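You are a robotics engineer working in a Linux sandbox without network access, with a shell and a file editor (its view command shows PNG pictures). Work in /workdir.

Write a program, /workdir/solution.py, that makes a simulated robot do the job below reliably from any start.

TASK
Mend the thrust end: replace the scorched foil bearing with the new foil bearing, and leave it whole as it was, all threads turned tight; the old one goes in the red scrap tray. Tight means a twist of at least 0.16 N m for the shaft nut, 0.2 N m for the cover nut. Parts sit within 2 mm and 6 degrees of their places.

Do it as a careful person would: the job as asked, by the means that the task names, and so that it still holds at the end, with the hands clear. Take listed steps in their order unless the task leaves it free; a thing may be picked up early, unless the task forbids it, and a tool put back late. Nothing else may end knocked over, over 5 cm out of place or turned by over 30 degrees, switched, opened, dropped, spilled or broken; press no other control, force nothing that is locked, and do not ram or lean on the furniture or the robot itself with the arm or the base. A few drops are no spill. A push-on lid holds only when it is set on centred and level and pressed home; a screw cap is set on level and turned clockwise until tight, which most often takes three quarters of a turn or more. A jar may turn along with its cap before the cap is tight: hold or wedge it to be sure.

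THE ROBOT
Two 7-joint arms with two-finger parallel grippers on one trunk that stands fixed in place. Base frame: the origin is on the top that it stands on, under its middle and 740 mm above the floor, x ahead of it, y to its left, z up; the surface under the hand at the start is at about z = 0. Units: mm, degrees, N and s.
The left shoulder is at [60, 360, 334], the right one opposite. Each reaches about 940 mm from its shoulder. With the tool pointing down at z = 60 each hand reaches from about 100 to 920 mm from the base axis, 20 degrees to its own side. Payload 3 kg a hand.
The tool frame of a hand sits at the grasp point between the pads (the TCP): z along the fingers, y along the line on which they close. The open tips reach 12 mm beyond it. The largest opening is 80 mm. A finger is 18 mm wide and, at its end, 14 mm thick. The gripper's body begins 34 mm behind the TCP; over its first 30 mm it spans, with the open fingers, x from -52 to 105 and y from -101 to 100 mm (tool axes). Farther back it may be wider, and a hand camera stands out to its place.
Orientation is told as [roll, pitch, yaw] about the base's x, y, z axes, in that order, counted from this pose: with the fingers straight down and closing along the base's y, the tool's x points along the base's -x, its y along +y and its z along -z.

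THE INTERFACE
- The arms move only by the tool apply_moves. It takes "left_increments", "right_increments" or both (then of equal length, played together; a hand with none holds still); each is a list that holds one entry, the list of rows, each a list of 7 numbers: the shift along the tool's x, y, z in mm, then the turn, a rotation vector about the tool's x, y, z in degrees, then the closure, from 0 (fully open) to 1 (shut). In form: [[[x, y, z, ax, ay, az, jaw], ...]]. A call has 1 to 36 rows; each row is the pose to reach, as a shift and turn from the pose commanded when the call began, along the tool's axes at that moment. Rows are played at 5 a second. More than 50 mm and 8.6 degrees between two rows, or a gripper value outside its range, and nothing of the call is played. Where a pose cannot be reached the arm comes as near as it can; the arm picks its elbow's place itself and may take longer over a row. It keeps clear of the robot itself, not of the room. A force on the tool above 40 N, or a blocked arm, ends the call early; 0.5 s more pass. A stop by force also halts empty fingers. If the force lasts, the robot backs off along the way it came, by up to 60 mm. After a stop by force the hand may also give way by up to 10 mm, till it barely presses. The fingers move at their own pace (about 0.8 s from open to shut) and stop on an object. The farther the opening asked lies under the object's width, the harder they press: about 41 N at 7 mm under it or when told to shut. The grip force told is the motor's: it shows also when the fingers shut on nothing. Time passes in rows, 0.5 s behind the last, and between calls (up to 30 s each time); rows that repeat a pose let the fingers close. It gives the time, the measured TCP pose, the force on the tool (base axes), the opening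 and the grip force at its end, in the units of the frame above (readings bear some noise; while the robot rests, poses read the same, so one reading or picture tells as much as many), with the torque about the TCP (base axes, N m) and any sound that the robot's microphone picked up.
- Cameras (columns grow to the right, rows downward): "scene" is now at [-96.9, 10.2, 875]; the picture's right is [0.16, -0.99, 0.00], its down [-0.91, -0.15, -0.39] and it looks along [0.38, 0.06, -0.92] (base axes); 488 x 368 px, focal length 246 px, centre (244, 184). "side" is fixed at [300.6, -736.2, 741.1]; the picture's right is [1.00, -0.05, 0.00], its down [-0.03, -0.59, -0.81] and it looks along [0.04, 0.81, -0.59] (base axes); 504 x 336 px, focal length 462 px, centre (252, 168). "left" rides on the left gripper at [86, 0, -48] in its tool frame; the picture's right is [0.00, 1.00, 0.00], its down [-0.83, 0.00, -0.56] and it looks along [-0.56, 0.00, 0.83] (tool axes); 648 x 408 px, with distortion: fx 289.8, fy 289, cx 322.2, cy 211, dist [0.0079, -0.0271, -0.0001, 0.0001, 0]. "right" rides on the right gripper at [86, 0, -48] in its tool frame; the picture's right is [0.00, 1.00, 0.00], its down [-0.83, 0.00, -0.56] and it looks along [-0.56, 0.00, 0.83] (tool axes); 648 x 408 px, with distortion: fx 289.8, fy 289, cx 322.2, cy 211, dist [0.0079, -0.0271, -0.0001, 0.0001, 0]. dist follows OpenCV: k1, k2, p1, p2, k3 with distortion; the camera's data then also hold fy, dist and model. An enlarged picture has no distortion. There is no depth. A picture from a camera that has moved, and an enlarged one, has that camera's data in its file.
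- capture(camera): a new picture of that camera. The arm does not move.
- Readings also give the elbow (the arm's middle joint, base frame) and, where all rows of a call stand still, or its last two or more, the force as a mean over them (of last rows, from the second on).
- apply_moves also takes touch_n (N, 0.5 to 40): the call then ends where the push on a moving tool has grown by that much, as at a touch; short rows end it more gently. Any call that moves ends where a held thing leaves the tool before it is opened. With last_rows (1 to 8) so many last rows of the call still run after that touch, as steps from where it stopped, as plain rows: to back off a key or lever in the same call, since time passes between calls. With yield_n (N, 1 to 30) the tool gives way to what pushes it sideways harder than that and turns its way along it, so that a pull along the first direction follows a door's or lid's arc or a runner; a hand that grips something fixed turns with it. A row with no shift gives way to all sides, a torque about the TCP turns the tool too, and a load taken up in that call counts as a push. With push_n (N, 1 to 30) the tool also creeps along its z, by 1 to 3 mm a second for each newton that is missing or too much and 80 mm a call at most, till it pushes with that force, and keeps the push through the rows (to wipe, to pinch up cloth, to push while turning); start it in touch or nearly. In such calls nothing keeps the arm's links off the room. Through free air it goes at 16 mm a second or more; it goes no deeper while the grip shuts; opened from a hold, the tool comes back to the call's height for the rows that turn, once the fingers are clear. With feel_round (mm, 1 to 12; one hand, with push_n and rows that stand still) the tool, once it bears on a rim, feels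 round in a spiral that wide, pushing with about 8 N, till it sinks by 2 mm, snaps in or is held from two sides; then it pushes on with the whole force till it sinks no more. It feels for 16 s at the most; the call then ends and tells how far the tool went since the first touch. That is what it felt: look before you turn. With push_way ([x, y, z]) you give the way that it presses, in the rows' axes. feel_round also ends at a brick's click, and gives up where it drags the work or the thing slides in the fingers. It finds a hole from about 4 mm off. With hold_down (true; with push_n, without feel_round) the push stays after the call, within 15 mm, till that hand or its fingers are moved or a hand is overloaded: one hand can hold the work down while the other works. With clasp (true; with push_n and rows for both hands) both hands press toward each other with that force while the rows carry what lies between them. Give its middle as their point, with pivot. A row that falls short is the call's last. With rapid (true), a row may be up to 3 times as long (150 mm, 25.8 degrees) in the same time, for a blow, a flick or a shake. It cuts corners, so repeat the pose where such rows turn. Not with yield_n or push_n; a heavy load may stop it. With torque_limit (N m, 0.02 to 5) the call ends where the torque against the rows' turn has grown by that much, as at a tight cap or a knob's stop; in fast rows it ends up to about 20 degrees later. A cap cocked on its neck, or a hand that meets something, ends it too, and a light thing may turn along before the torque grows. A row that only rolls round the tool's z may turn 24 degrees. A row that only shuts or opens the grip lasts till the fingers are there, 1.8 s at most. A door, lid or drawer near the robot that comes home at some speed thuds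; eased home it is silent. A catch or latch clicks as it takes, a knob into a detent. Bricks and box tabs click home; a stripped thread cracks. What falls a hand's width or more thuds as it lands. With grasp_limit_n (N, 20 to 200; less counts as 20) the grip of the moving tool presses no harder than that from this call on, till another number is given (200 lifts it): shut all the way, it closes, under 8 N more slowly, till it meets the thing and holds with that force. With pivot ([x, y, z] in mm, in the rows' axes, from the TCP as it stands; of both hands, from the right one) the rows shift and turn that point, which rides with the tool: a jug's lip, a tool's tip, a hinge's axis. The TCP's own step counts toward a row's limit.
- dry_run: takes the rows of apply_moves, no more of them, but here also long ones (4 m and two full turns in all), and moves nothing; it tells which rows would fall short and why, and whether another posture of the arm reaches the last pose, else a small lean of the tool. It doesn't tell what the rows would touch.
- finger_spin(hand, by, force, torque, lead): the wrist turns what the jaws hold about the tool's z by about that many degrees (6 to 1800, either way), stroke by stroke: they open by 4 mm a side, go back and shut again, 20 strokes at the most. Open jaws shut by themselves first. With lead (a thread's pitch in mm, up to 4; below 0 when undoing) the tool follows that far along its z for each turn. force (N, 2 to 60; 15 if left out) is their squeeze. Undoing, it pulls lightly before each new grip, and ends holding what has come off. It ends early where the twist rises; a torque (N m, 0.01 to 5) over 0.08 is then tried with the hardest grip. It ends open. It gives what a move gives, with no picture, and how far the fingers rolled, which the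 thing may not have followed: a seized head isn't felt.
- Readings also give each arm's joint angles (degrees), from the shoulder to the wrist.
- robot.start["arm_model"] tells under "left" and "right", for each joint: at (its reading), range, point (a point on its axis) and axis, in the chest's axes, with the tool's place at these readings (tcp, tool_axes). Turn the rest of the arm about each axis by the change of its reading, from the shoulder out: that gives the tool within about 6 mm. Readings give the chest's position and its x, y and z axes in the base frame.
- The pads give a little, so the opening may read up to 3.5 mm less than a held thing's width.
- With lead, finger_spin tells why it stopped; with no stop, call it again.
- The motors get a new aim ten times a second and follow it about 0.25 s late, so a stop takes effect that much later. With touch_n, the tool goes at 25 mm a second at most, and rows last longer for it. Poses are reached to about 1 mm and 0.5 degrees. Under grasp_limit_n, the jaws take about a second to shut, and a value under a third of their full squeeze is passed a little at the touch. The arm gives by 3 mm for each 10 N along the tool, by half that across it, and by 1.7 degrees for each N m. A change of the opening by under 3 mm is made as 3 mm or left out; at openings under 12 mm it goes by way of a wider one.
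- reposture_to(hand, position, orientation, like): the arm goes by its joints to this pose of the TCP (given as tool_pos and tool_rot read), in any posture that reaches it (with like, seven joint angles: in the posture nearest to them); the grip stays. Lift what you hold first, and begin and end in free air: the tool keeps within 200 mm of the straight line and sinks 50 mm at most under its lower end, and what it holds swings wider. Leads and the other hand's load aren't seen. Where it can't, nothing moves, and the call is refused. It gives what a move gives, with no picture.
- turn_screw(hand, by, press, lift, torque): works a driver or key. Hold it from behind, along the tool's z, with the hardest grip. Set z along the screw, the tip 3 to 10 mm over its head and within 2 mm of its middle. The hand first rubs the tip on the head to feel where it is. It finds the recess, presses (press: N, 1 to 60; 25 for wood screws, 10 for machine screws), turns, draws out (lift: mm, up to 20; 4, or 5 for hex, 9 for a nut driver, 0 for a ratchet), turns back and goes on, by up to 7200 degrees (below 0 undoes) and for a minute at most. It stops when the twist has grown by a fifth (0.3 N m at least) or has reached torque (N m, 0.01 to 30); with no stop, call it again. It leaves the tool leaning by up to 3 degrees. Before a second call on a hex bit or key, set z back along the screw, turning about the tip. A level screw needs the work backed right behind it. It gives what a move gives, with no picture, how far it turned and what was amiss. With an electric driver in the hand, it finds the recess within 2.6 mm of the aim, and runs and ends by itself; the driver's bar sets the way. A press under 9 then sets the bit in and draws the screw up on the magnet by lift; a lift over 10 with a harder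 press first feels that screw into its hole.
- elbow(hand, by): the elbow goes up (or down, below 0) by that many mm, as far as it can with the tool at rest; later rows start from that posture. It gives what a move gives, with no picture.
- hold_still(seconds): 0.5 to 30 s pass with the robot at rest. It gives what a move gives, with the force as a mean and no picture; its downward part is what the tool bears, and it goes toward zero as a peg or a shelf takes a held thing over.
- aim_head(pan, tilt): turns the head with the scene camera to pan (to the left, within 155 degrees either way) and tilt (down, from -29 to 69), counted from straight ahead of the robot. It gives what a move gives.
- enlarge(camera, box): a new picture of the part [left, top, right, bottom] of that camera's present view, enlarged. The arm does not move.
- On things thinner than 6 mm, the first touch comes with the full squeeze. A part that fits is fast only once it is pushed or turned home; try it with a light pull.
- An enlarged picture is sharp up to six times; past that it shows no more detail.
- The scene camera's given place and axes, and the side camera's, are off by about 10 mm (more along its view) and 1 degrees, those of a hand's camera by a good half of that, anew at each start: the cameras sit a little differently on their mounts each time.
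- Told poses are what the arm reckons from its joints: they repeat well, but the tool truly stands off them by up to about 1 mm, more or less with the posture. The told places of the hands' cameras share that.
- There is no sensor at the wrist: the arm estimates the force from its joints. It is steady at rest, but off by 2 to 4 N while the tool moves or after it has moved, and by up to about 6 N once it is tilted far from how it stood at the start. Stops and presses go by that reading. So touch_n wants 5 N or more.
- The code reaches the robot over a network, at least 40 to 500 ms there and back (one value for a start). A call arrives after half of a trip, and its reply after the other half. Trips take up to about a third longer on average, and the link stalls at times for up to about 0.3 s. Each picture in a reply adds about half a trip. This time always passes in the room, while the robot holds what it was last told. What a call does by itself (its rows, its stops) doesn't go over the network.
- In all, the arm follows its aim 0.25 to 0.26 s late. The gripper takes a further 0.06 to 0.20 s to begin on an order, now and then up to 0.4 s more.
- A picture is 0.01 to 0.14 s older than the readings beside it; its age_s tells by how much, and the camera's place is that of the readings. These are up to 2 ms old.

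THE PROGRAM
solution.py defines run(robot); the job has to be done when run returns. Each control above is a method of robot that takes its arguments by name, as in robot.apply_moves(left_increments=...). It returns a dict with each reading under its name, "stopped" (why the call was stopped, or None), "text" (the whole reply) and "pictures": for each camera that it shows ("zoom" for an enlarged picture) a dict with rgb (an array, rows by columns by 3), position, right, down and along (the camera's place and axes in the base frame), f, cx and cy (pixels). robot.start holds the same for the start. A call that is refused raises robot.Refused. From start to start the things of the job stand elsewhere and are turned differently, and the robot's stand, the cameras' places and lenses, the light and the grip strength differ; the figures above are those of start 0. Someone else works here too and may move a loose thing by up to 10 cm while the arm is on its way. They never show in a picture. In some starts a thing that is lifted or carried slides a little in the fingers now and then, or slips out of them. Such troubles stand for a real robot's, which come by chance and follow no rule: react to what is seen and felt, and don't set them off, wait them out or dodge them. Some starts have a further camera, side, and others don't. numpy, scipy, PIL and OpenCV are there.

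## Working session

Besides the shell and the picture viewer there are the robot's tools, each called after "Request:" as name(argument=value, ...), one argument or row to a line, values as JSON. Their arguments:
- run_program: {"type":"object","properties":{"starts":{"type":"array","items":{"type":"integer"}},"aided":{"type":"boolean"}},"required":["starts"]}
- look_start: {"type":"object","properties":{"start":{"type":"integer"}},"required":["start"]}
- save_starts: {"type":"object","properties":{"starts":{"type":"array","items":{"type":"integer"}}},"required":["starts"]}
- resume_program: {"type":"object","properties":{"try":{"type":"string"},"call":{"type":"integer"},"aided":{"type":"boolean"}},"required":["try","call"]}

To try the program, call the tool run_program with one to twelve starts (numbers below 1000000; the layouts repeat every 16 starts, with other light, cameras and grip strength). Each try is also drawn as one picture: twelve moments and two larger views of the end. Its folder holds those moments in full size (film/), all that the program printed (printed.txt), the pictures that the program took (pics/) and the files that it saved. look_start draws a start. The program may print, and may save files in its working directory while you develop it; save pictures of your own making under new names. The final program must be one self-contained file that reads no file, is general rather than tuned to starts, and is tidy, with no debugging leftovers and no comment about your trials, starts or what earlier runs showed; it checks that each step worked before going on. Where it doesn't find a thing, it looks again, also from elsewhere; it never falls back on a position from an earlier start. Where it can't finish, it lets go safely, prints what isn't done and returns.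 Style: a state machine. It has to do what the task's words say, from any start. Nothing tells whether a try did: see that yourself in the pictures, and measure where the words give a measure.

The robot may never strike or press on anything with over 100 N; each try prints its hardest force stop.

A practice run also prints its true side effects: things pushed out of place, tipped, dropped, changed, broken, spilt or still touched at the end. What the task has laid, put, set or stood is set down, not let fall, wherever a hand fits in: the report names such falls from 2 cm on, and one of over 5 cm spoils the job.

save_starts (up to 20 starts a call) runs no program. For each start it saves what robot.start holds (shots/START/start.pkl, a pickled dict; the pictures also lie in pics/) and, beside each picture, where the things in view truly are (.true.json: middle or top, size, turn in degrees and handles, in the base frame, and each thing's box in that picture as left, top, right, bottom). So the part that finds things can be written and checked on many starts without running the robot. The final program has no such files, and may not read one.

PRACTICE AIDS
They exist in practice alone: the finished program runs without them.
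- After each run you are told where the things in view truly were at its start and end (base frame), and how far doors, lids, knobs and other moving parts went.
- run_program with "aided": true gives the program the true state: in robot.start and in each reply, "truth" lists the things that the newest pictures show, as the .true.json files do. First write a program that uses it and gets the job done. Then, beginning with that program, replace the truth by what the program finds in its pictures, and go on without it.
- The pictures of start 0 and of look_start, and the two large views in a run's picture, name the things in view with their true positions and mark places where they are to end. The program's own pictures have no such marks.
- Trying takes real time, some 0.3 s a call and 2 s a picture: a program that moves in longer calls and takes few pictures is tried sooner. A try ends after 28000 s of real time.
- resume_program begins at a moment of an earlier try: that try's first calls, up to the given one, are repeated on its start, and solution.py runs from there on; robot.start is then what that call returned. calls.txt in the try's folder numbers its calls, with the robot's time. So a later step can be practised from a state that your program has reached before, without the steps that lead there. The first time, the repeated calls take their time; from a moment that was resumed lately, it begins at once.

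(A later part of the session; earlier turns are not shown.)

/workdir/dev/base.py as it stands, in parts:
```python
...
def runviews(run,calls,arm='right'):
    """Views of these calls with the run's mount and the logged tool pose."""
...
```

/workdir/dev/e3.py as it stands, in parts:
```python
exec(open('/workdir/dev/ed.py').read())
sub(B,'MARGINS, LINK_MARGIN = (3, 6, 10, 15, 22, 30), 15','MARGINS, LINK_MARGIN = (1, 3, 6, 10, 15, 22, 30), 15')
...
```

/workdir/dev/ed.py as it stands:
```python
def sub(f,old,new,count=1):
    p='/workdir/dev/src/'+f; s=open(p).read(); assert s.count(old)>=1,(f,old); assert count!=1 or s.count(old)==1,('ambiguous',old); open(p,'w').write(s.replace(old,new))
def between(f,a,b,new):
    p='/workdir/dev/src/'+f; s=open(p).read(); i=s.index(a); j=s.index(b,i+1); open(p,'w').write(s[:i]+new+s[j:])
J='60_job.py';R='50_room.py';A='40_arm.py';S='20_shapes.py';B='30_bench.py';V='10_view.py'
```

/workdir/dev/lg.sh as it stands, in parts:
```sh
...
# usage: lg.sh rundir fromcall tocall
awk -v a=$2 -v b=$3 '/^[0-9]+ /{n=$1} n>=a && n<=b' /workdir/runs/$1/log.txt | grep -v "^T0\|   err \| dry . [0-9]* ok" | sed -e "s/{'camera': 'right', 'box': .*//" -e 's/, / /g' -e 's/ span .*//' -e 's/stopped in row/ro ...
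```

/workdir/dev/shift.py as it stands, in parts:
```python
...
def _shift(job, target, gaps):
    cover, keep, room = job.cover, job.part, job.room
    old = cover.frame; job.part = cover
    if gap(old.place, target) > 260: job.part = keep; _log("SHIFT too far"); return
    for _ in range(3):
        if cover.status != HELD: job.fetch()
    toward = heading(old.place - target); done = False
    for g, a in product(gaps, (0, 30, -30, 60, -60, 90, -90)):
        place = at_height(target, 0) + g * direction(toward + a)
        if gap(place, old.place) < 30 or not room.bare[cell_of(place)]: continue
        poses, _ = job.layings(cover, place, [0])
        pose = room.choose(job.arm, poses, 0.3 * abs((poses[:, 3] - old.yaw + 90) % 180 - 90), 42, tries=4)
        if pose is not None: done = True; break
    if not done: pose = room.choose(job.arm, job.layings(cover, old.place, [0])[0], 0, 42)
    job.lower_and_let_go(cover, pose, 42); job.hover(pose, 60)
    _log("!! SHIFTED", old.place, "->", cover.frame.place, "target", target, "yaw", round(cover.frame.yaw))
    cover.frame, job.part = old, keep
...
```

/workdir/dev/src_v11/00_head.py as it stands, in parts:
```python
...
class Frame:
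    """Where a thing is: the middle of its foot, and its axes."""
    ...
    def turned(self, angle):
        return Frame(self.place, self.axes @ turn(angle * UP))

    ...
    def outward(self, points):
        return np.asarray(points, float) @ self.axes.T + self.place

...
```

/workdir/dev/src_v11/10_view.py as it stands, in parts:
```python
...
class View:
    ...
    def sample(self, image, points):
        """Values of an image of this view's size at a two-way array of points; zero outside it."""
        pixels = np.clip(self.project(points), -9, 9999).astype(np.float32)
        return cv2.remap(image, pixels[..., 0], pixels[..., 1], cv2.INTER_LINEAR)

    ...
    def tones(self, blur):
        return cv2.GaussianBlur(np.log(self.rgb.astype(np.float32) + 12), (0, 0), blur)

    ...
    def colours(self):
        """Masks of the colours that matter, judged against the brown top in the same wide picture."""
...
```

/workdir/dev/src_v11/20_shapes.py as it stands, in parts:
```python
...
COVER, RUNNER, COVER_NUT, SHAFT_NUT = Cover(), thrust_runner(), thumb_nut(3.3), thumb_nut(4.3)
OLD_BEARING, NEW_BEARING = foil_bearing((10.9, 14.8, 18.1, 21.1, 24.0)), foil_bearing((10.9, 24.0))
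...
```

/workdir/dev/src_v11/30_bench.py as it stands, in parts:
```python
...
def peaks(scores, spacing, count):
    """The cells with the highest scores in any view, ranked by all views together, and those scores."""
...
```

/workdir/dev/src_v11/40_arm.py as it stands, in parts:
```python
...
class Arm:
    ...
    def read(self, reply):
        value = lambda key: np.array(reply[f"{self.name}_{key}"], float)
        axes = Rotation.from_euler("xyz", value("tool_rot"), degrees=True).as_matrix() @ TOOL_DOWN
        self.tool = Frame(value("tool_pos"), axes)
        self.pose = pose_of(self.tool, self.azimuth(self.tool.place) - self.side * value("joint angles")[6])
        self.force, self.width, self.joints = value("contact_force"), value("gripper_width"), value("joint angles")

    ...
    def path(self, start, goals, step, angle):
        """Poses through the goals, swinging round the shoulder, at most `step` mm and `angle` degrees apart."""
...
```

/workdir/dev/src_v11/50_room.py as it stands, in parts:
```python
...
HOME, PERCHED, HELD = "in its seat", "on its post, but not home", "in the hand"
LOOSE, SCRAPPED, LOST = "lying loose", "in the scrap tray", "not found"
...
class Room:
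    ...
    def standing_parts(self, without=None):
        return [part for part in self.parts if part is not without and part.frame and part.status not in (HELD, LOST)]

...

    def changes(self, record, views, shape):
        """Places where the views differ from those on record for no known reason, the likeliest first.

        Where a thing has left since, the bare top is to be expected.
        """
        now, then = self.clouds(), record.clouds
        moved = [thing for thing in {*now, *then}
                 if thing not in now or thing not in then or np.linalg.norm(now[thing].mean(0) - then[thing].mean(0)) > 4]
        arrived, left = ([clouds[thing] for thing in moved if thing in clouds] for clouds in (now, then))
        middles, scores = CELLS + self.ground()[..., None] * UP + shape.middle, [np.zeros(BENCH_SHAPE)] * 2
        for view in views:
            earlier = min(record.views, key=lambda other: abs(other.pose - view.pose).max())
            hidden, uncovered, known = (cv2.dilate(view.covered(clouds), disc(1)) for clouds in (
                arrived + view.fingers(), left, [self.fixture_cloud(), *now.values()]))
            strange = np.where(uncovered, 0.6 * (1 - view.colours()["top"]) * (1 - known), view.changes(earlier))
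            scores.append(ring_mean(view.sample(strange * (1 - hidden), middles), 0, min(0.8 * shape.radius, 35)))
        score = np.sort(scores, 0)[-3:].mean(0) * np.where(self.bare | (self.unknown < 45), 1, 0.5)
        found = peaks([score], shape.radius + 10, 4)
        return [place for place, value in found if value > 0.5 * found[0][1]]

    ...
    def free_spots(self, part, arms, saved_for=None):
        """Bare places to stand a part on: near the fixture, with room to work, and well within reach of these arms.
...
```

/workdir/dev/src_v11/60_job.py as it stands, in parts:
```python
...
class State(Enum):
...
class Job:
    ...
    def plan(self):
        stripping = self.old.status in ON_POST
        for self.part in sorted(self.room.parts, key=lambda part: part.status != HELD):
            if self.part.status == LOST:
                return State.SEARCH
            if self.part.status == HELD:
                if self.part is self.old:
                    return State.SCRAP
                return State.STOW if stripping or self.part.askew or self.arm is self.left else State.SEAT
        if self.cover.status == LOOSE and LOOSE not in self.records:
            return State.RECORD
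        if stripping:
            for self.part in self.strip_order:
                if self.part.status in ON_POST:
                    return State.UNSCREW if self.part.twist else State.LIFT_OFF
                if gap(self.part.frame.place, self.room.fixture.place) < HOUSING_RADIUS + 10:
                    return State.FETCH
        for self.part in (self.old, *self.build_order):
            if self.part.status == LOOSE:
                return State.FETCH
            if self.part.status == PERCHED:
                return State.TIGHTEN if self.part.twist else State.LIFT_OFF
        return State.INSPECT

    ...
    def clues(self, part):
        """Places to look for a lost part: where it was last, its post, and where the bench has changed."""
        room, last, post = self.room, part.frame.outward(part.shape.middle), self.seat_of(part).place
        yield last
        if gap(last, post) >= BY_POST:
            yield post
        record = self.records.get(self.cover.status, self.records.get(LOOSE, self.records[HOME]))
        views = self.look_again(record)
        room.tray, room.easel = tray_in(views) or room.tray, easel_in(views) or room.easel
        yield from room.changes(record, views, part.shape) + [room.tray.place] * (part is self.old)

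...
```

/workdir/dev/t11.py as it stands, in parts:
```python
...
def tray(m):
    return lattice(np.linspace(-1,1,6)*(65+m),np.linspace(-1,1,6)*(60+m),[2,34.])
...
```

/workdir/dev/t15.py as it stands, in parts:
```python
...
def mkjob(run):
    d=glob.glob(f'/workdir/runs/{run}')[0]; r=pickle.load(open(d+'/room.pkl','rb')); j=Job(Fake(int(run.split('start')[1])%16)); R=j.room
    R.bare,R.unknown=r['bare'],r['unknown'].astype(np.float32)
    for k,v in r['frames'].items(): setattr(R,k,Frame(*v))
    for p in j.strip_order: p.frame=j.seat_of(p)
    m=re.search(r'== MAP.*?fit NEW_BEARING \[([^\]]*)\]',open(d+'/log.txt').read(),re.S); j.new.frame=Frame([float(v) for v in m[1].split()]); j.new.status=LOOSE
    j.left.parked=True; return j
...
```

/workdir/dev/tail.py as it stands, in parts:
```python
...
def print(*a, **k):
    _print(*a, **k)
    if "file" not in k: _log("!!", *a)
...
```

```bash
cd /workdir; for r in 0 2 4 6 7 9 12 14; do echo "# $r $(grep -h 'SHIFT' runs/035_start$r/log.txt | sed -e 's/  */ /g; s/!! SHIFTED//' | tr '\n' '|' | cut -c1-230) $(grep -c '== SEARCH cover' runs/035_start$r/log.txt)"; done
f() { grep -v "   err \|dry . [0-9]* ok\| enlarge " | sed -e 's/, / /g' -e 's/ span .*//' -e 's/  */ /g' -e 's/stopped in row/row/; s/(right hand): //; s/the force on the tool changed by as much.*got./TOUCH/; s/(the readings.*one.//; s/the force on the tool passed its//' | cut -c1-${1:-200}; }
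echo "#### 7"; n=$(grep -n "^!!.*passed its limit" runs/035_start7/log.txt | head -1 | cut -d: -f1); sed -n "$((n-12)),$((n))p" runs/035_start7/log.txt | f
echo "#### 2"; n=$(grep -n "^!! stow" runs/035_start2/log.txt | head -1 | cut -d: -f1); sed -n "$((n-8)),$((n+4))p" runs/035_start2/log.txt | f 260; tail -n +$n runs/035_start2/log.txt | grep "truth shaft\|peaks\|EXAM" | sed -e 's/  */ /g' | uniq | head -14
```

```text
# 0 SHIFT too far|SHIFT too far| 0
# 2  [360.23 150.69 0. ] -> [180.32 140.5 0. ] target [160. 140. 0.] yaw 90| 0
# 4  [ 340.09 -180.17 0. ] -> [ 439.82 -342.91 0. ] target [ 450. -360. 0.] yaw 90| [ 439.77 -342.71 0. ] -> [ 459.61 -315.38 0. ] target [ 400.04 -290.01 0. ] yaw 90| 2
# 6 SHIFT too far|SHIFT too far| 0
# 7 SHIFT too far|SHIFT too far| 0
# 9  [ 445.71 -256.43 0. ] -> [ 473.44 -310.64 0. ] target [ 509.26 -380.88 0. ] yaw 105| 2
# 12 SHIFT too far|SHIFT too far| 0
# 14  [ 370.52 -200.01 0. ] -> [ 451.21 -371.61 0. ] target [ 460. -390. 0.] yaw 90|SHIFT too far| 1
#### 7
 truth thrust runner [371.0 -300.0 10.0] [0.0 20.0] yaw -130.0 tilt 0
 fit RUNNER [ 370.39 -300.48 0. ] yaw 90.2 tilt 0.0 score 0.50 moved [-0.03 0. 0. ] g1 0.1s
289 t=591.0 r n=13 p [370.3 -300.1 111.0] [0.0 0.0 95.7] F [-0.6 -0.6 0.2] Tz 0.05 w 39.8 g 0.1 q [18 -9 -8 171 -4 18 -82]
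290 t=596.6 r n=25 {'touch_n': 8} p [371.2 -300.0 50.2] [0.0 0.0 95.7] F [0.3 -0.5 0.5] Tz -0.14 w 39.8 g 0.0 q [17 8 -4 169 8 3 -90]
 truth thrust runner [371.0 -300.0 10.0] [0.0 20.0] yaw -130.0 tilt 0
 fit RUNNER [ 370.39 -300.81 0. ] yaw 90.2 tilt 0.0 score 0.52 moved [ 0. -0.33 0. ] g1 0.1s
292 t=597.9 r n=2 p [371.2 -300.0 50.2] [0.0 0.0 95.2] F [-0.1 -0.2 0.3] Tz -0.05 w 39.8 g 0.0 q [17 8 -4 169 8 3 -90]
293 t=600.9 r n=12 {'touch_n': 8} p [371.1 -300.3 20.2] [0.1 0.0 95.2] F [-0.1 0.1 0.7] Tz -0.05 w 39.8 g 0.1 q [12 16 2 167 9 -3 -91]
294 t=601.8 r n=2 p [370.9 -300.3 20.2] [0.1 0.0 95.2] F [-0.3 -1.1 0.3] Tz -0.03 w 23.4 g 40.4 ['row 1  limit at 52 N ] q [12 16 2 167 9 -3 -91]
!! fetch (runner):  limit at 52 N
#### 2
 truth shaft nut [260.0 -30.0 119.0] [112.0 127.0] yaw -149.0 tilt 0
 fit SHAFT_NUT [260.1 -30.48 111.77] yaw -90.0 tilt 0.0 score 0.53 moved [-0. 0.17 -0.32] g1 0.1s
222 t=478.1 r n=15 p [259.8 -30.7 126.9] [0.3 0.1 -106.5] F [-1.1 -1.7 1.6] Tz -0.15 w 24.8 g 41.8 q [40 -3 20 159 2 23 -196]
223 t=479.6 r n=4 p [259.5 -31.1 131.2] [0.2 0.1 -106.6] F [-0.7 -0.5 -1.5] Tz -0.24 w 24.8 g 42.2 q [40 -4 20 159 2 24 -196]
224 t=480.9 r n=3 p [259.7 -30.9 139.7] [0.2 0.1 -106.6] F [-1.5 -1.0 -1.5] Tz -0.31 w 24.8 g 42.0 q [40 -5 20 159 4 26 -197]
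== STOW shaft nut t 480.9 real 484
226 t=486.1 r n=18 p [238.3 26.4 178.2] [0.2 -0.4 -134.0] F [1.1 -2.2 0.3] Tz -0.03 w 0.0 g 31.6 ['row 7 the held thing left the tool; the commanded pose is now the measured one'] q [40 -6 25 151 4 35 -164]
!! stow (shaft nut): the held thing left the tool
== RECOVER shaft nut t 486.1 real 492
227 t=487.4 r n=0 {'seconds': 0.5} p [238.4 26.5 178.1] [0.2 -0.3 -133.9] F [0.4 -2.6 1.5] Tz -0.03 w 0.0 g 31.7 q [40 -6 25 151 4 35 -164]
228 t=488.9 r n=2 p [238.4 26.4 178.1] [0.2 -0.3 -133.9] F [0.4 -2.5 1.4] Tz -0.02 w 33.9 g 0.0 q [40 -6 25 151 4 35 -164]
 EXAM nut 0.17 false [258.65 17.51 82.98] 90
 EXAM nut 0.00 false [238.41 26.55 185.6 ] 0
 peaks (122,135)=1.00 (128,158)=1.00 (128,190)=1.00 (132,110)=1.00
 EXAM nut 0.14 false [125.03 153.53 12.98] 90
 EXAM nut 0.09 false [138.55 137.9 12.98] 90
 EXAM nut 0.13 false [136.92 206.05 10.91] 50
 EXAM nut 0.08 false [154.23 105.12 10.91] 50
 EXAM nut 0.19 false [265.77 13.03 82.98] 90
 EXAM nut 0.00 false [238.41 26.55 185.6 ] 0
 peaks (122,132)=1.00 (125,158)=1.00 (128,185)=1.00 (135,105)=1.00
 EXAM nut 0.13 false [119.31 129.52 10.91] 50
 EXAM nut 0.11 false [145.35 133.5 12.98] 90
 EXAM nut 0.08 false [141.26 150.45 12.98] 90
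 EXAM nut 0.13 false [170.42 115.43 12.98] 90
```

View /workdir/runs/035_start2/film.png

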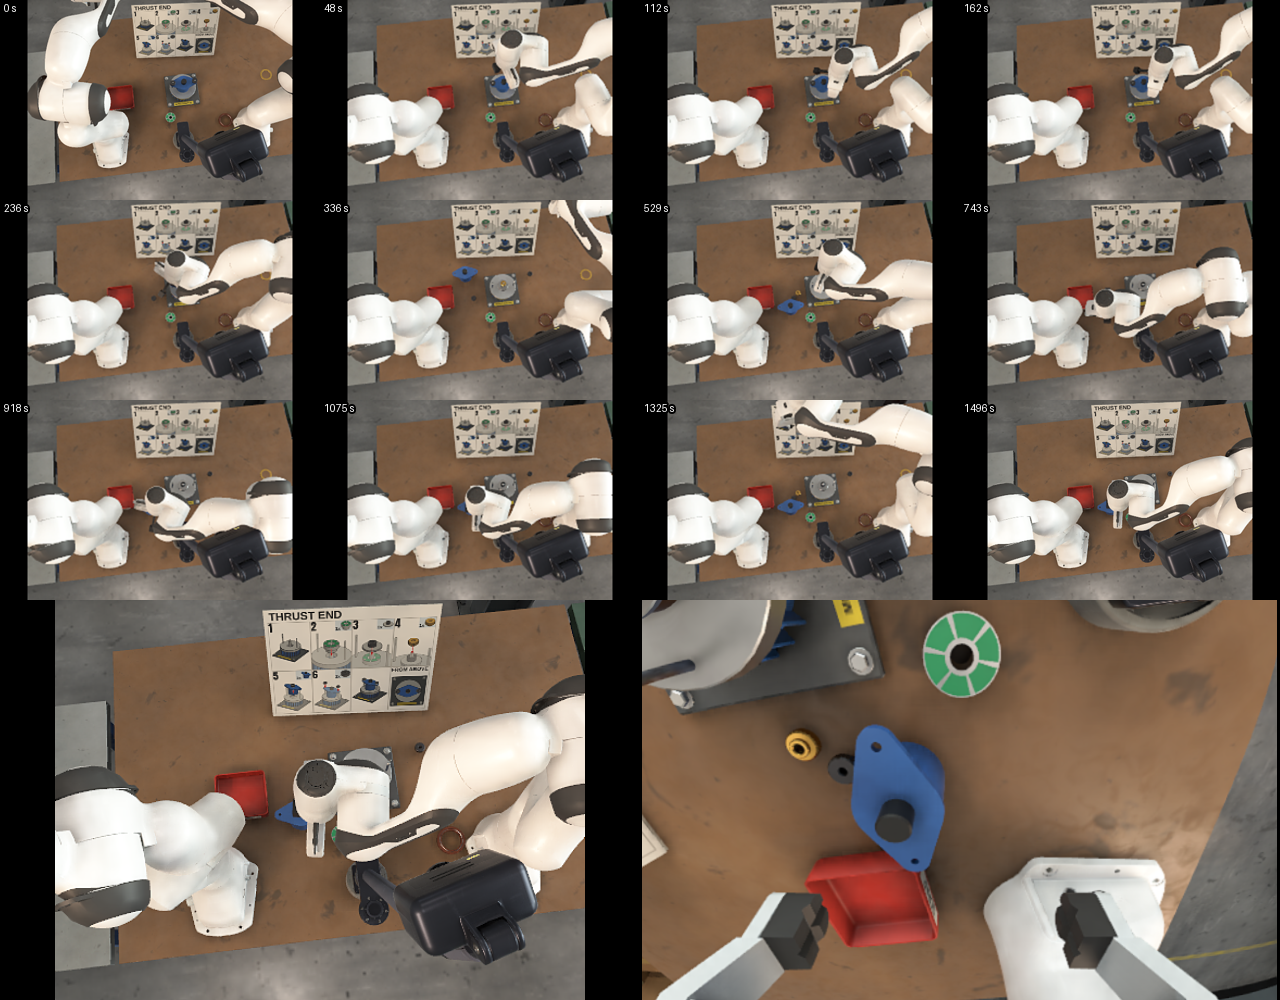

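```bash
cd /workdir; cat > /tmp/e7.py <<'EOF'
exec(open('/workdir/dev/ed.py').read())
sub(R,'''    def changes(self, record, views, shape):
        """Places where the views differ from those on record for no known reason, the likeliest first.

        Where a thing has left since, the bare top is to be expected.
        """''','''    def is_gone(self, part, views):
        """Whether wide views show the bare top where a part should be."""
        solid = part.frame.outward(part.shape.solid)[None]
        return sum(view.sample(view.colours()["top"], solid).mean() > 0.7 for view in views) > 1

    def changes(self, record, views, shape, effort):
        """Places where the views differ from those on record for no known reason: the likeliest first, more with effort.

        Where a thing has left since, the bare top is to be expected.
        """''')
sub(R,'''        found = peaks([score], shape.radius + 10, 4)
        return [place for place, value in found if value > 0.5 * found[0][1]]''','''        found = peaks([score], shape.radius + 10, 4 * effort)
        return [place for place, value in found if value > found[0][1] / (1 + effort)]''')
sub(J,'''        yield from room.changes(record, views, part.shape) + [room.tray.place] * (part is self.old)''','''        for other in room.standing_parts():
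            if other.status == LOOSE and room.is_gone(other, views):
                other.status = LOST
        effort = 1 + self.troubles[State.SEARCH, part]
        yield from room.changes(record, views, part.shape, effort) + [room.tray.place] * (part is self.old)''')
sub(J,'key=lambda part: part.status != HELD):','key=lambda part: (part.status != HELD, -part.shape.radius)):')
EOF
python3 /tmp/e7.py; cat > dev/t35.py <<'EOF'
exec(open('/workdir/dev/t15.py').read().split("if __name__")[0])
from collections import defaultdict
res=defaultdict(list); SH=dict(COVER_NUT=COVER_NUT,SHAFT_NUT=SHAFT_NUT,OLD_BEARING=OLD_BEARING,NEW_BEARING=NEW_BEARING)
for d in sorted(glob.glob('/workdir/runs/029_*')+glob.glob('/workdir/runs/027_*')+glob.glob('/workdir/runs/03[2345]_start*')):
    run=os.path.basename(d); T=open(d+'/log.txt').read(); items=[]
    if not os.path.exists(d+'/room.pkl'): continue
    for blk in T.split('== SEARCH')[1:]:
        blk=blk.split('\n==')[0]
        ex=[(float(g[3]),g) for g in re.finditer(r'   examine \[(.*?)\](.*?)   EXAM \w+ (\S+) \w+ \[(.*?)\] (\d+)',blk,re.S)]
        if not ex or 'LIES' not in blk or 'WRONG' in blk: continue
        sc,g=max(ex,key=lambda e:e[0]); nm=re.findall(r'fit (\w+)',g[2])
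        if not nm or nm[0] not in SH: continue
        items.append((nm[0],[int(x) for x in re.findall(r'\n(\d+) enlarge',g[2])][-2:],np.array(g[4].split(),float),int(g[5])))
    for nm,calls,mid,tilt in items:
        try: vs=runviews(run,calls)
        except Exception: continue
        s=SH[nm]; pts=s.solid-s.middle; pts=pts[np.linalg.norm(pts,axis=1)<s.radius*.85]+mid
        t=np.hstack([v.sample(v.tones(1.0),pts[None]) for v in vs])[0]
        res[nm].append((round(float(np.median(t[:,0]-t[:,2])),2),tilt))
for k,v in res.items(): v=sorted(v); print(k,len(v),v[:5],'...',v[-5:])
EOF
python3 dev/t35.py; cat > dev/t36.py <<'EOF'
exec(open('/workdir/dev/t15.py').read().split("if __name__")[0])
worst=[];best=[]
for d in sorted(glob.glob('/workdir/runs/03[34]_start*')):
    run=os.path.basename(d); j=mkjob(run); R=j.room; T=open(d+'/log.txt').read(); head,rest=T.split('== RECORD',1)
    if 'SEARCH' in head: continue
    views=runviews(run,[int(x) for x in re.findall(r'\n(\d+) capture',rest.split('\n==')[0])]); parts=[j.new]
    for p in (*j.nuts,j.cover):
        g=re.findall(r'fit \w+ \[(.*?)\] yaw (\S+)',head.split('== STOW '+p.name+' t')[-1].split('\n==')[0])[-1]
        p.frame=Frame(np.array(g[0].split(),float)).turned(float(g[1])); parts.append(p)
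    tops=[v.colours()['top'] for v in views]
    val=lambda p,f: sorted(v.sample(t,f.outward(p.shape.solid)[None]).mean() for v,t in zip(views,tops))[-2]
    worst+=[(round(float(val(p,p.frame)),2),p.name[:5],run[9:]) for p in parts]
    for p in j.strip_order[3:5]: p.status=HOME
    best+=[round(float(val(p,Frame(next(R.free_spots(j.runner,[j.right]))))),2) for p in (j.cover,j.shaft_nut) if not [setattr(q,'status',LOOSE) for q in parts]==0]
print('present',sorted(worst)[::-1][:6]); print('absent',sorted(best)[:8])
EOF
python3 dev/t36.py
```

```text
NEW_BEARING 35 [(-0.38, 0), (-0.37, 0), (-0.37, 0), (-0.37, 0), (-0.36, 0)] ... [(0.01, 180), (0.02, 65), (0.03, 65), (0.05, 0), (0.05, 65)]
COVER_NUT 71 [(-0.08, 0), (-0.05, 0), (-0.04, 180), (-0.03, 0), (-0.03, 0)] ... [(0.09, 180), (0.1, 90), (0.11, 90), (0.14, 90), (0.14, 90)]
SHAFT_NUT 37 [(0.8, 0), (0.83, 0), (0.84, 0), (0.84, 0), (0.84, 0)] ... [(1.04, 180), (1.05, 134), (1.05, 136), (1.05, 136), (1.05, 136)]
OLD_BEARING 9 [(0.1, 0), (0.13, 1), (0.15, 0), (0.15, 0), (0.69, 1)] ... [(0.69, 1), (0.71, 0), (0.86, 180), (0.89, 134), (0.89, 179)]
present [(0.1, 'right', '117'), (0.1, 'left ', '119'), (0.07, 'right', '127'), (0.07, 'right', '111'), (0.07, 'left ', '126'), (0.07, 'left ', '125')]
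absent [0.84, 0.97, 0.99, 0.99, 1.0, 1.0, 1.0, 1.0]
```

```bash
cd /workdir; ls; ls dev dev/src; wc -l dev/src/*; cat dev/build.sh
```

```text
dev
pics
runs
shots
solution.py
start0
dev:
base.py
build.sh
cal0.pkl
cal1.pkl
drop.py
drops.py
e1.py
e10.py
e11.py
e12.py
e2.py
e3.py
e4.py
e5.py
e6.py
e7.py
e8.py
e9.py
ed.py
lastpic.py
lg.sh
lint.py
mk.sh
mont.py
pic.py
qs.py
rights.py
shift.py
solution_028.py
src
src_v1
src_v10
src_v11
src_v2
src_v3
src_v4
src_v5
src_v6
src_v7
src_v8
src_v9
sumup.py
t1.py
t10.py
t11.py
t12.py
t13.py
t14.py
t15.py
t16.py
t17.py
t18.py
t19.py
t2.py
t20.py
t21.py
t22.py
t23.py
t24.py
t25.py
t26.py
t27.py
t28.py
t29.py
t3.py
t30.py
t31.py
t32.py
t33.py
t34.py
t35.py
t36.py
t4.py
t5.py
t6.py
t7.py
t8.py
t9.py
tail.py
tight.py
xlib.py
xprobe.py
xtwist.py
ylib.py

dev/src:
00_head.py
10_view.py
20_shapes.py
30_bench.py
40_arm.py
50_room.py
60_job.py
   83 dev/src/00_head.py
   95 dev/src/10_view.py
  243 dev/src/20_shapes.py
  108 dev/src/30_bench.py
  235 dev/src/40_arm.py
  292 dev/src/50_room.py
  763 dev/src/60_job.py
 1819 total
#!/bin/bash
cd /workdir
python - "$@" <<'PY'
import glob,sys
s="\n\n\n".join(open(f).read().strip("\n") for f in sorted(glob.glob("dev/src/*.py")))+"\n"
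for extra in sys.argv[1:]:
    s+=open("dev/tail.py" if extra=="dev" else extra).read()
open("solution.py","w").write(s); compile(s,"solution.py","exec"); print(len(s.split("\n")),"lines")
PY
```

```bash
cd /workdir; cat dev/src/50_room.py
```

```text
# ------------------------------------------------------------------ what stands where, and ways round it

HOME, PERCHED, HELD = "in its seat", "on its post, but not home", "in the hand"
LOOSE, SCRAPPED, LOST = "lying loose", "in the scrap tray", "not found"
ON_POST = (HOME, PERCHED)
THREAD_LENGTH, THREAD_PITCH = 7.0, 1.0


class Grip(NamedTuple):
    height: float       # of the grasp point over the part's foot
    width: float        # of the fingers on the part
    opening: float      # of the fingers clear of it
    cost: float = 0.0   # for a grip that holds less well


class Record(NamedTuple):
    """Wide views of the bench, and where the movable things were in them."""
    views: list
    clouds: dict


class Part:
    """A part of the job.

    seat: its foot in the fixture's frame; entry: the foot's height where it first meets its post;
    grips: how to take it upright, then other ways for when it has tumbled; twist: how tight a nut has to be.
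    A held part is `askew` if it may not sit straight in the fingers. One that `fell` is set down anew wherever it lands.
    """

    def __init__(self, name, shape, seat, entry, grips, twist=None, status=HOME):
        self.name, self.shape, self.seat, self.entry = name, shape, np.array(seat, float), entry
        self.grips, self.grip, self.twist, self.status = grips, grips[0], twist, status
        self.frame, self.in_hand, self.askew, self.fell = None, None, False, False
        self.rest = self.seat[2] + (THREAD_LENGTH if twist else 0)

    @property
    def cloud(self):
        return self.frame.outward(self.shape.points)

    @property
    def floor(self):
        return max(self.cloud[:, 2].min(), 0)


def block(frame, half, top):
    return frame.outward(lattice([-half[0], half[0]], [-half[1], half[1]], [0, top]))


def distance_to_segment(points, a, b):
    along = np.clip((points - a) @ (b - a) / ((b - a) @ (b - a)), 0, 1)
    return np.linalg.norm(points - a - along[..., None] * (b - a), axis=-1)


class Room:
    """The bench as known so far. It judges hand poses by the room they leave and finds the ways between them."""

    def __init__(self, arms, head, parts):
        self.parts = parts
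        self.fixture = self.tray = self.easel = None
        self.shunned = []       # poses at which something went wrong
        self.bare = np.zeros(BENCH_SHAPE, bool)
        self.unknown = np.full(BENCH_SHAPE, TALLEST, np.float32)
        self.robot_parts = [(np.zeros(3), 100 * UP, 55), (100 * UP, np.array(head, float), 30)]
        for arm in arms:
            foot = arm.shoulder * [1, 1, 0]
            self.robot_parts += [(foot, arm.shoulder + 40 * UP, 65), (foot + [0, 0, 45], foot + [-70, 0, 45], 92)]
        self.by_robot = self.robot_gap(CELLS) < 75

    def robot_gap(self, points):
        return np.min([distance_to_segment(points, a, b) - radius for a, b, radius in self.robot_parts], 0)

    def survey(self, views):
        """Map the bare top and all that stands on it beside the things of the job."""
        self.easel = easel_in(views)
        self.bare, self.unknown = carve(views, [self.fixture_cloud(), *self.clouds().values()] if self.fixture else [])
        self.unknown[self.by_robot | (CELLS[..., 0] < 30)] = 0

    def fixture_cloud(self):
        housing = self.fixture.outward(np.vstack([arc(HOUSING_RADIUS + 3, z) for z in (PLATE_TOP, HOUSING_TOP)]))
        return np.vstack([housing, block(self.fixture, [PLATE_HALF + 2] * 2, PLATE_TOP + 5),
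                          block(self.fixture, (68, 35), FIXTURE_TOP)])

    def clouds(self):
        """Point clouds round the known things that can be moved."""
        clouds = {part: part.frame.outward(part.shape.grown(1.1)) for part in self.standing_parts()}
        clouds["tray"] = block(self.tray, TRAY_HALF + 4, TRAY_RIM)
        if self.easel:
            clouds["easel"] = self.easel.outward(easel_points(4))
        return clouds

    def in_tray(self, points, border=0):
        return (abs(self.tray.inward(points)[..., :2]) < TRAY_HALF - border).all(-1)

    def standing_parts(self, without=None):
        return [part for part in self.parts if part is not without and part.frame and part.status not in (HELD, LOST)]

    def is_taken(self, shape, frame):
        """Whether a shape at this frame would fill the space of the housing or of a known part."""
        solid = frame.outward(shape.solid)
        radii = gap(solid, self.fixture.place)
        inside = [(radii > BORE_RADIUS) & (radii < HOUSING_RADIUS - 3) & (solid[:, 2] < HOUSING_TOP - 3)]
        inside += [part.shape.contains(part.frame.inward(solid)) for part in self.standing_parts()]
        return np.any(inside, 0).mean() > 0.15

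    def known_heights(self, parts):
        """The heights of the fixture, the tray and these parts."""
        heights = np.zeros(BENCH_SHAPE, np.float32)

        def rise(where, z):
            heights[:] = np.maximum(heights, where * z)

        if self.fixture:
            x, y, _ = np.moveaxis(abs(self.fixture.inward(CELLS)), -1, 0)
            rise(np.maximum(x, y) < PLATE_HALF, PLATE_TOP)
            rise(np.hypot(x - PLATE_HALF + 13, y - PLATE_HALF + 13) < 8, PLATE_TOP + 9)
            rise(np.hypot(x, y) < HOUSING_RADIUS, HOUSING_TOP)
            rise(np.hypot(x, y) < 8, SHAFT_TOP)
            rise(np.hypot(x - STUD_OFFSET, y) < 4, STUD_TOP)
        if self.tray:
            rise(self.in_tray(CELLS, -2), np.where(self.in_tray(CELLS, 7), TRAY_FLOOR, TRAY_RIM))
        for part in parts:
            cells, levels = np.column_stack(cell_of(part.cloud)[::-1]).astype(np.int32), np.round(part.cloud[:, 2])
            for z in np.unique(levels):
                rise(cv2.fillConvexPoly(np.zeros(BENCH_SHAPE, np.uint8), cv2.convexHull(cells[levels >= z]), 1), z)
        return heights

    def other_heights(self, nudge=0):
        """The heights of what is no part of the job: the easel, as if nudged back by so much, and all that is unknown."""
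        if self.easel is None:
            return self.unknown
        slack, local = 2 if self.fixture else 25, self.easel.inward(CELLS)[..., :2] - [nudge, 0]
        card = np.minimum((local[..., 0] + EASEL_HALF[0] + slack) / EASEL_LEAN, 1) * (EASEL_TOP + 5)
        return np.maximum(self.unknown, card * (abs(local) < EASEL_HALF + slack).all(-1), dtype=np.float32)

    def heights(self, without=None, nudge=0):
        return np.maximum(self.other_heights(nudge), self.known_heights(self.standing_parts(without)))

    def ground(self):
        """The heights of the faces that are wide enough for a part to lie on."""
        heights = self.known_heights([part for part in self.parts if part.status in ON_POST])
        return cv2.morphologyEx(heights, cv2.MORPH_OPEN, disc(4))

    def footings(self, place, span):
        """The place at each of the commonest levels of the ground round it, the lowest first."""
        levels = Counter(self.ground()[gap(CELLS, place) < span]).most_common(2) or [(0, 0)]
        return [at_height(place, level) for level, _ in sorted(levels)]

    def is_gone(self, part, views):
        """Whether wide views show the bare top where a part should be."""
        solid = part.frame.outward(part.shape.solid)[None]
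        return sum(view.sample(view.colours()["top"], solid).mean() > 0.7 for view in views) > 1

    def changes(self, record, views, shape, effort):
        """Places where the views differ from those on record for no known reason: the likeliest first, more with effort.

        Where a thing has left since, the bare top is to be expected.
        """
        now, then = self.clouds(), record.clouds
        moved = [thing for thing in {*now, *then}
                 if thing not in now or thing not in then or np.linalg.norm(now[thing].mean(0) - then[thing].mean(0)) > 4]
        arrived, left = ([clouds[thing] for thing in moved if thing in clouds] for clouds in (now, then))
        middles, scores = CELLS + self.ground()[..., None] * UP + shape.middle, [np.zeros(BENCH_SHAPE)] * 2
        for view in views:
            earlier = min(record.views, key=lambda other: abs(other.pose - view.pose).max())
            hidden, uncovered, known = (cv2.dilate(view.covered(clouds), disc(1)) for clouds in (
                arrived + view.fingers(), left, [self.fixture_cloud(), *now.values()]))
            strange = np.where(uncovered, 0.6 * (1 - view.colours()["top"]) * (1 - known), view.changes(earlier))
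            scores.append(ring_mean(view.sample(strange * (1 - hidden), middles), 0, min(0.8 * shape.radius, 35)))
        score = np.sort(scores, 0)[-3:].mean(0) * np.where(self.bare | (self.unknown < 45), 1, 0.5)
        found = peaks([score], shape.radius + 10, 4 * effort)
        return [place for place, value in found if value > found[0][1] / (1 + effort)]

    def in_sight(self, arm, pose, place):
        """Whether the hand's camera at a pose has a place in its picture, with no tall thing in between."""
        lens, moved = arm.lens, Frame(pose[:3], tool_axes(pose)) @ arm.first_tool.inverse()
        ray = np.linspace(place, moved.outward(lens.camera.place), 100)
        hidden = self.other_heights()[cell_of(ray)] > np.maximum(ray[:, 2], 45)
        return lens.shows(moved.inward(place), 20) and not hidden.any()

    def clear_heights(self, arm, poses, ground=0.0):
        """For each pose, the height of the grasp point at which the arm passes over everything."""
        heights, (hand, links, _) = np.maximum(self.heights(), ground), arm.body(poses, max(arm.opening, arm.width))
        needs = [(cv2.dilate(heights, disc(margin / CELL))[cell_of(points)] - points[..., 2]).max(1)
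                 for points, margin in ((hand, 15), (links, 10 + LINK_MARGIN))]
        return np.maximum(*needs) + poses[:, 2] + 18

    def safe_heights(self, arm, poses):
        """The clear heights that also hold if someone has moved a loose part under the arm."""
        loose = [part.shape.height for part in self.parts if part.status in (LOOSE, LOST)]
        return self.clear_heights(arm, poses, float(max(loose, default=0)))

    def route(self, arm, goal):
        """Straight up, across on a taut line over all that is in the way, and straight down to the goal."""
        if gap(arm.aim, goal) < 4 and abs(arm.aim[3:] - goal[3:]).max() < 3:
            return [at_height(goal, max(goal[2], arm.aim[2])), goal]
        poses = np.array([arm.aim] + arm.path(arm.aim, [goal], 15, 8))
        poses[:, 2] = np.maximum(poses[:, 2], self.safe_heights(arm, poses))
        corners = [0]
        while corners[-1] < len(poses) - 1:
            ahead = np.arange(corners[-1] + 1, len(poses))
            corners.append(ahead[np.argmax((poses[ahead, 2] - poses[corners[-1], 2] - 0.5) / (ahead - corners[-1]))])
        return [poses[0], *poses[corners], poses[-1], goal]

    def rate(self, arm, poses, opening, above=0.0, without=None, nudge=0):
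        """The cost of each pose for the arm; infinite where it meets something that stands higher than `above`.

        The part `without` is the one to be taken: it is neither in the way nor in the hand.
        """
        heights, (hand, links, wrist) = self.heights(without, nudge), arm.body(poses, opening, without is None)

        def clear(points, margin):
            under = cv2.dilate(heights, disc(margin / CELL))[cell_of(points)]
            return ((points[..., 2] > under + 2) | (under <= above + 1)).all(1)

        margins = np.max([margin * (clear(hand, margin) & clear(links, 2 * margin + LINK_MARGIN)) for margin in MARGINS], 0)
        stretch, lowest = np.linalg.norm(wrist - arm.shoulder, axis=1), np.hstack([hand, links])[..., 2].min(1)
        costs = (np.interp(margins, (1, 3, 10, 30), (200, 70, 25, 0)) + 0.02 * abs(poses[:, 3] - arm.aim[3])
                 + 0.12 * np.maximum(abs(poses[:, 3] - arm.middle_yaw(poses[0])) - 50, 0)
                 + 0.7 * np.maximum(65 - self.robot_gap(np.hstack([hand[:, ::5], links[:, ::3]])).min(1), 0)
                 + 2 * np.maximum(250 - stretch, 0) + np.maximum(stretch - 690, 0))
        for pose in self.shunned:
            costs += 90 * (abs(poses - pose) < [25, 25, np.inf, 22, 12, 12]).all(1)
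        return np.where((margins == 0) | (stretch < 222) | (stretch > 730) | (lowest < -1), np.inf, costs)

    def best_in_reach(self, arm, poses, costs, tries=40):
        """Index of the cheapest of the poses that the arm can get to from above, or None."""
        for _ in range(tries):
            best = costs.argmin()
            if np.isinf(costs[best]):
                break
            pose = poses[best]
            if arm.reaches(self.route(arm, at_height(pose, pose[2] + 90)) + [pose]):
                return best
            costs = costs + 30 * (abs(poses - pose) <= [20, 20, 20, 12, 7, 7]).all(1)
            costs[best] = np.inf
        return None

    def choose(self, arm, poses, costs, opening, above=0.0, tries=40):
        """The best of the poses that leaves room round the hand and is in reach, or None."""
        best = self.best_in_reach(arm, poses, costs + self.rate(arm, poses, opening, above), tries)
        return None if best is None else poses[best]

    def free_spots(self, part, arms, saved_for=None):
        """Bare places to stand a part on: near the fixture, with room to work, and well within reach of these arms.

        A part that has to be righted gets more room. The best place for the part `saved_for` is left free.
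        """
        cells, radius, more = CELLS[::4, ::4], part.shape.radius, 100 * (part.frame.tilt > 6)
        room, headroom = (CELL * cv2.distanceTransform(free.astype(np.uint8), cv2.DIST_L2, 5)[::4, ::4]
                          for free in (self.bare, self.other_heights() < 45))
        away, by_robot = gap(cells, self.fixture.place), self.robot_gap(cells)
        lacks = [radius + 20 - room, 130 + radius - away, 120 - by_robot, 110 + radius - gap(cells, self.tray.place)]
        costs = (abs(away - 130 - more) + 1.5 * np.maximum(radius + 120 + more / 2 - headroom, 0)
                 + np.maximum(radius + 60 - room, 0) + 3 * np.maximum(radius + 180 - by_robot, 0))
        costs += 4 * np.maximum(310 - headroom - away, 0)       # hemmed in between the fixture and a tall thing
        good = room > radius + 5
        taken = [(other, other.frame.place) for other in self.standing_parts()]
        taken += zip([saved_for], self.free_spots(saved_for, arms)) if saved_for else []
        for other, place in taken:
            space = gap(cells, place) - radius - other.shape.radius
            good &= space > 25
            costs += 12 * np.maximum(45 + more / 3 - space, 0)
        for reach in (gap(cells, arm.shoulder) for arm in arms):
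            lacks += [285 - reach, reach - 700]
            costs += 1.5 * np.maximum(350 + more - reach, 0) + 6 * np.maximum(abs(reach - 480) - 165, 0)
        lack = np.max(lacks, 0)
        good &= lack < 40
        costs += (2000 + 20 * lack) * (lack >= 0)               # a cramped place only if there is no other
        while good.any():
            place = cells[good][costs[good].argmin()]
            good &= gap(cells, place) > 45
            yield place

    def shows_astray(self, view, part, place):
        """Whether a wide view shows a part's colour within the hand's span of a place, where it is not known to be."""
        (colour, *_, z), eye = part.shape.paint[-1], view.camera.place
        known = cv2.dilate(view.covered([self.fixture_cloud(), *self.clouds().values()]), disc(6))
        scale = 1 - z / eye[2]
        behind = self.bare & (gap(eye + scale * (CELLS - eye), place) < HAND_SPAN)
        return view.sample(view.colours()[colour] * (1 - known), CELLS)[behind].sum() * (scale * CELL) ** 2 > 300

    def is_bare(self, view, place, carried):
        """Whether a wide view from the hand that carries a part still shows the bare top round a place."""
        top, load = view.colours()["top"], carried.shape.grown(1.6 if carried.askew else 1)
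        shown = 1 - view.covered([*view.fingers(), (view.tool @ carried.in_hand).outward(load)])
        seen = view.sample(cv2.erode(shown, disc(8)), CELLS) > 0.9
        seen &= gap(CELLS, place) < carried.shape.radius + 25
        covered = seen & (view.sample(top, CELLS) < 0.5)
        if covered.sum() * CELL ** 2 < 250:
            return True
        self.bare &= ~covered
        return False
```

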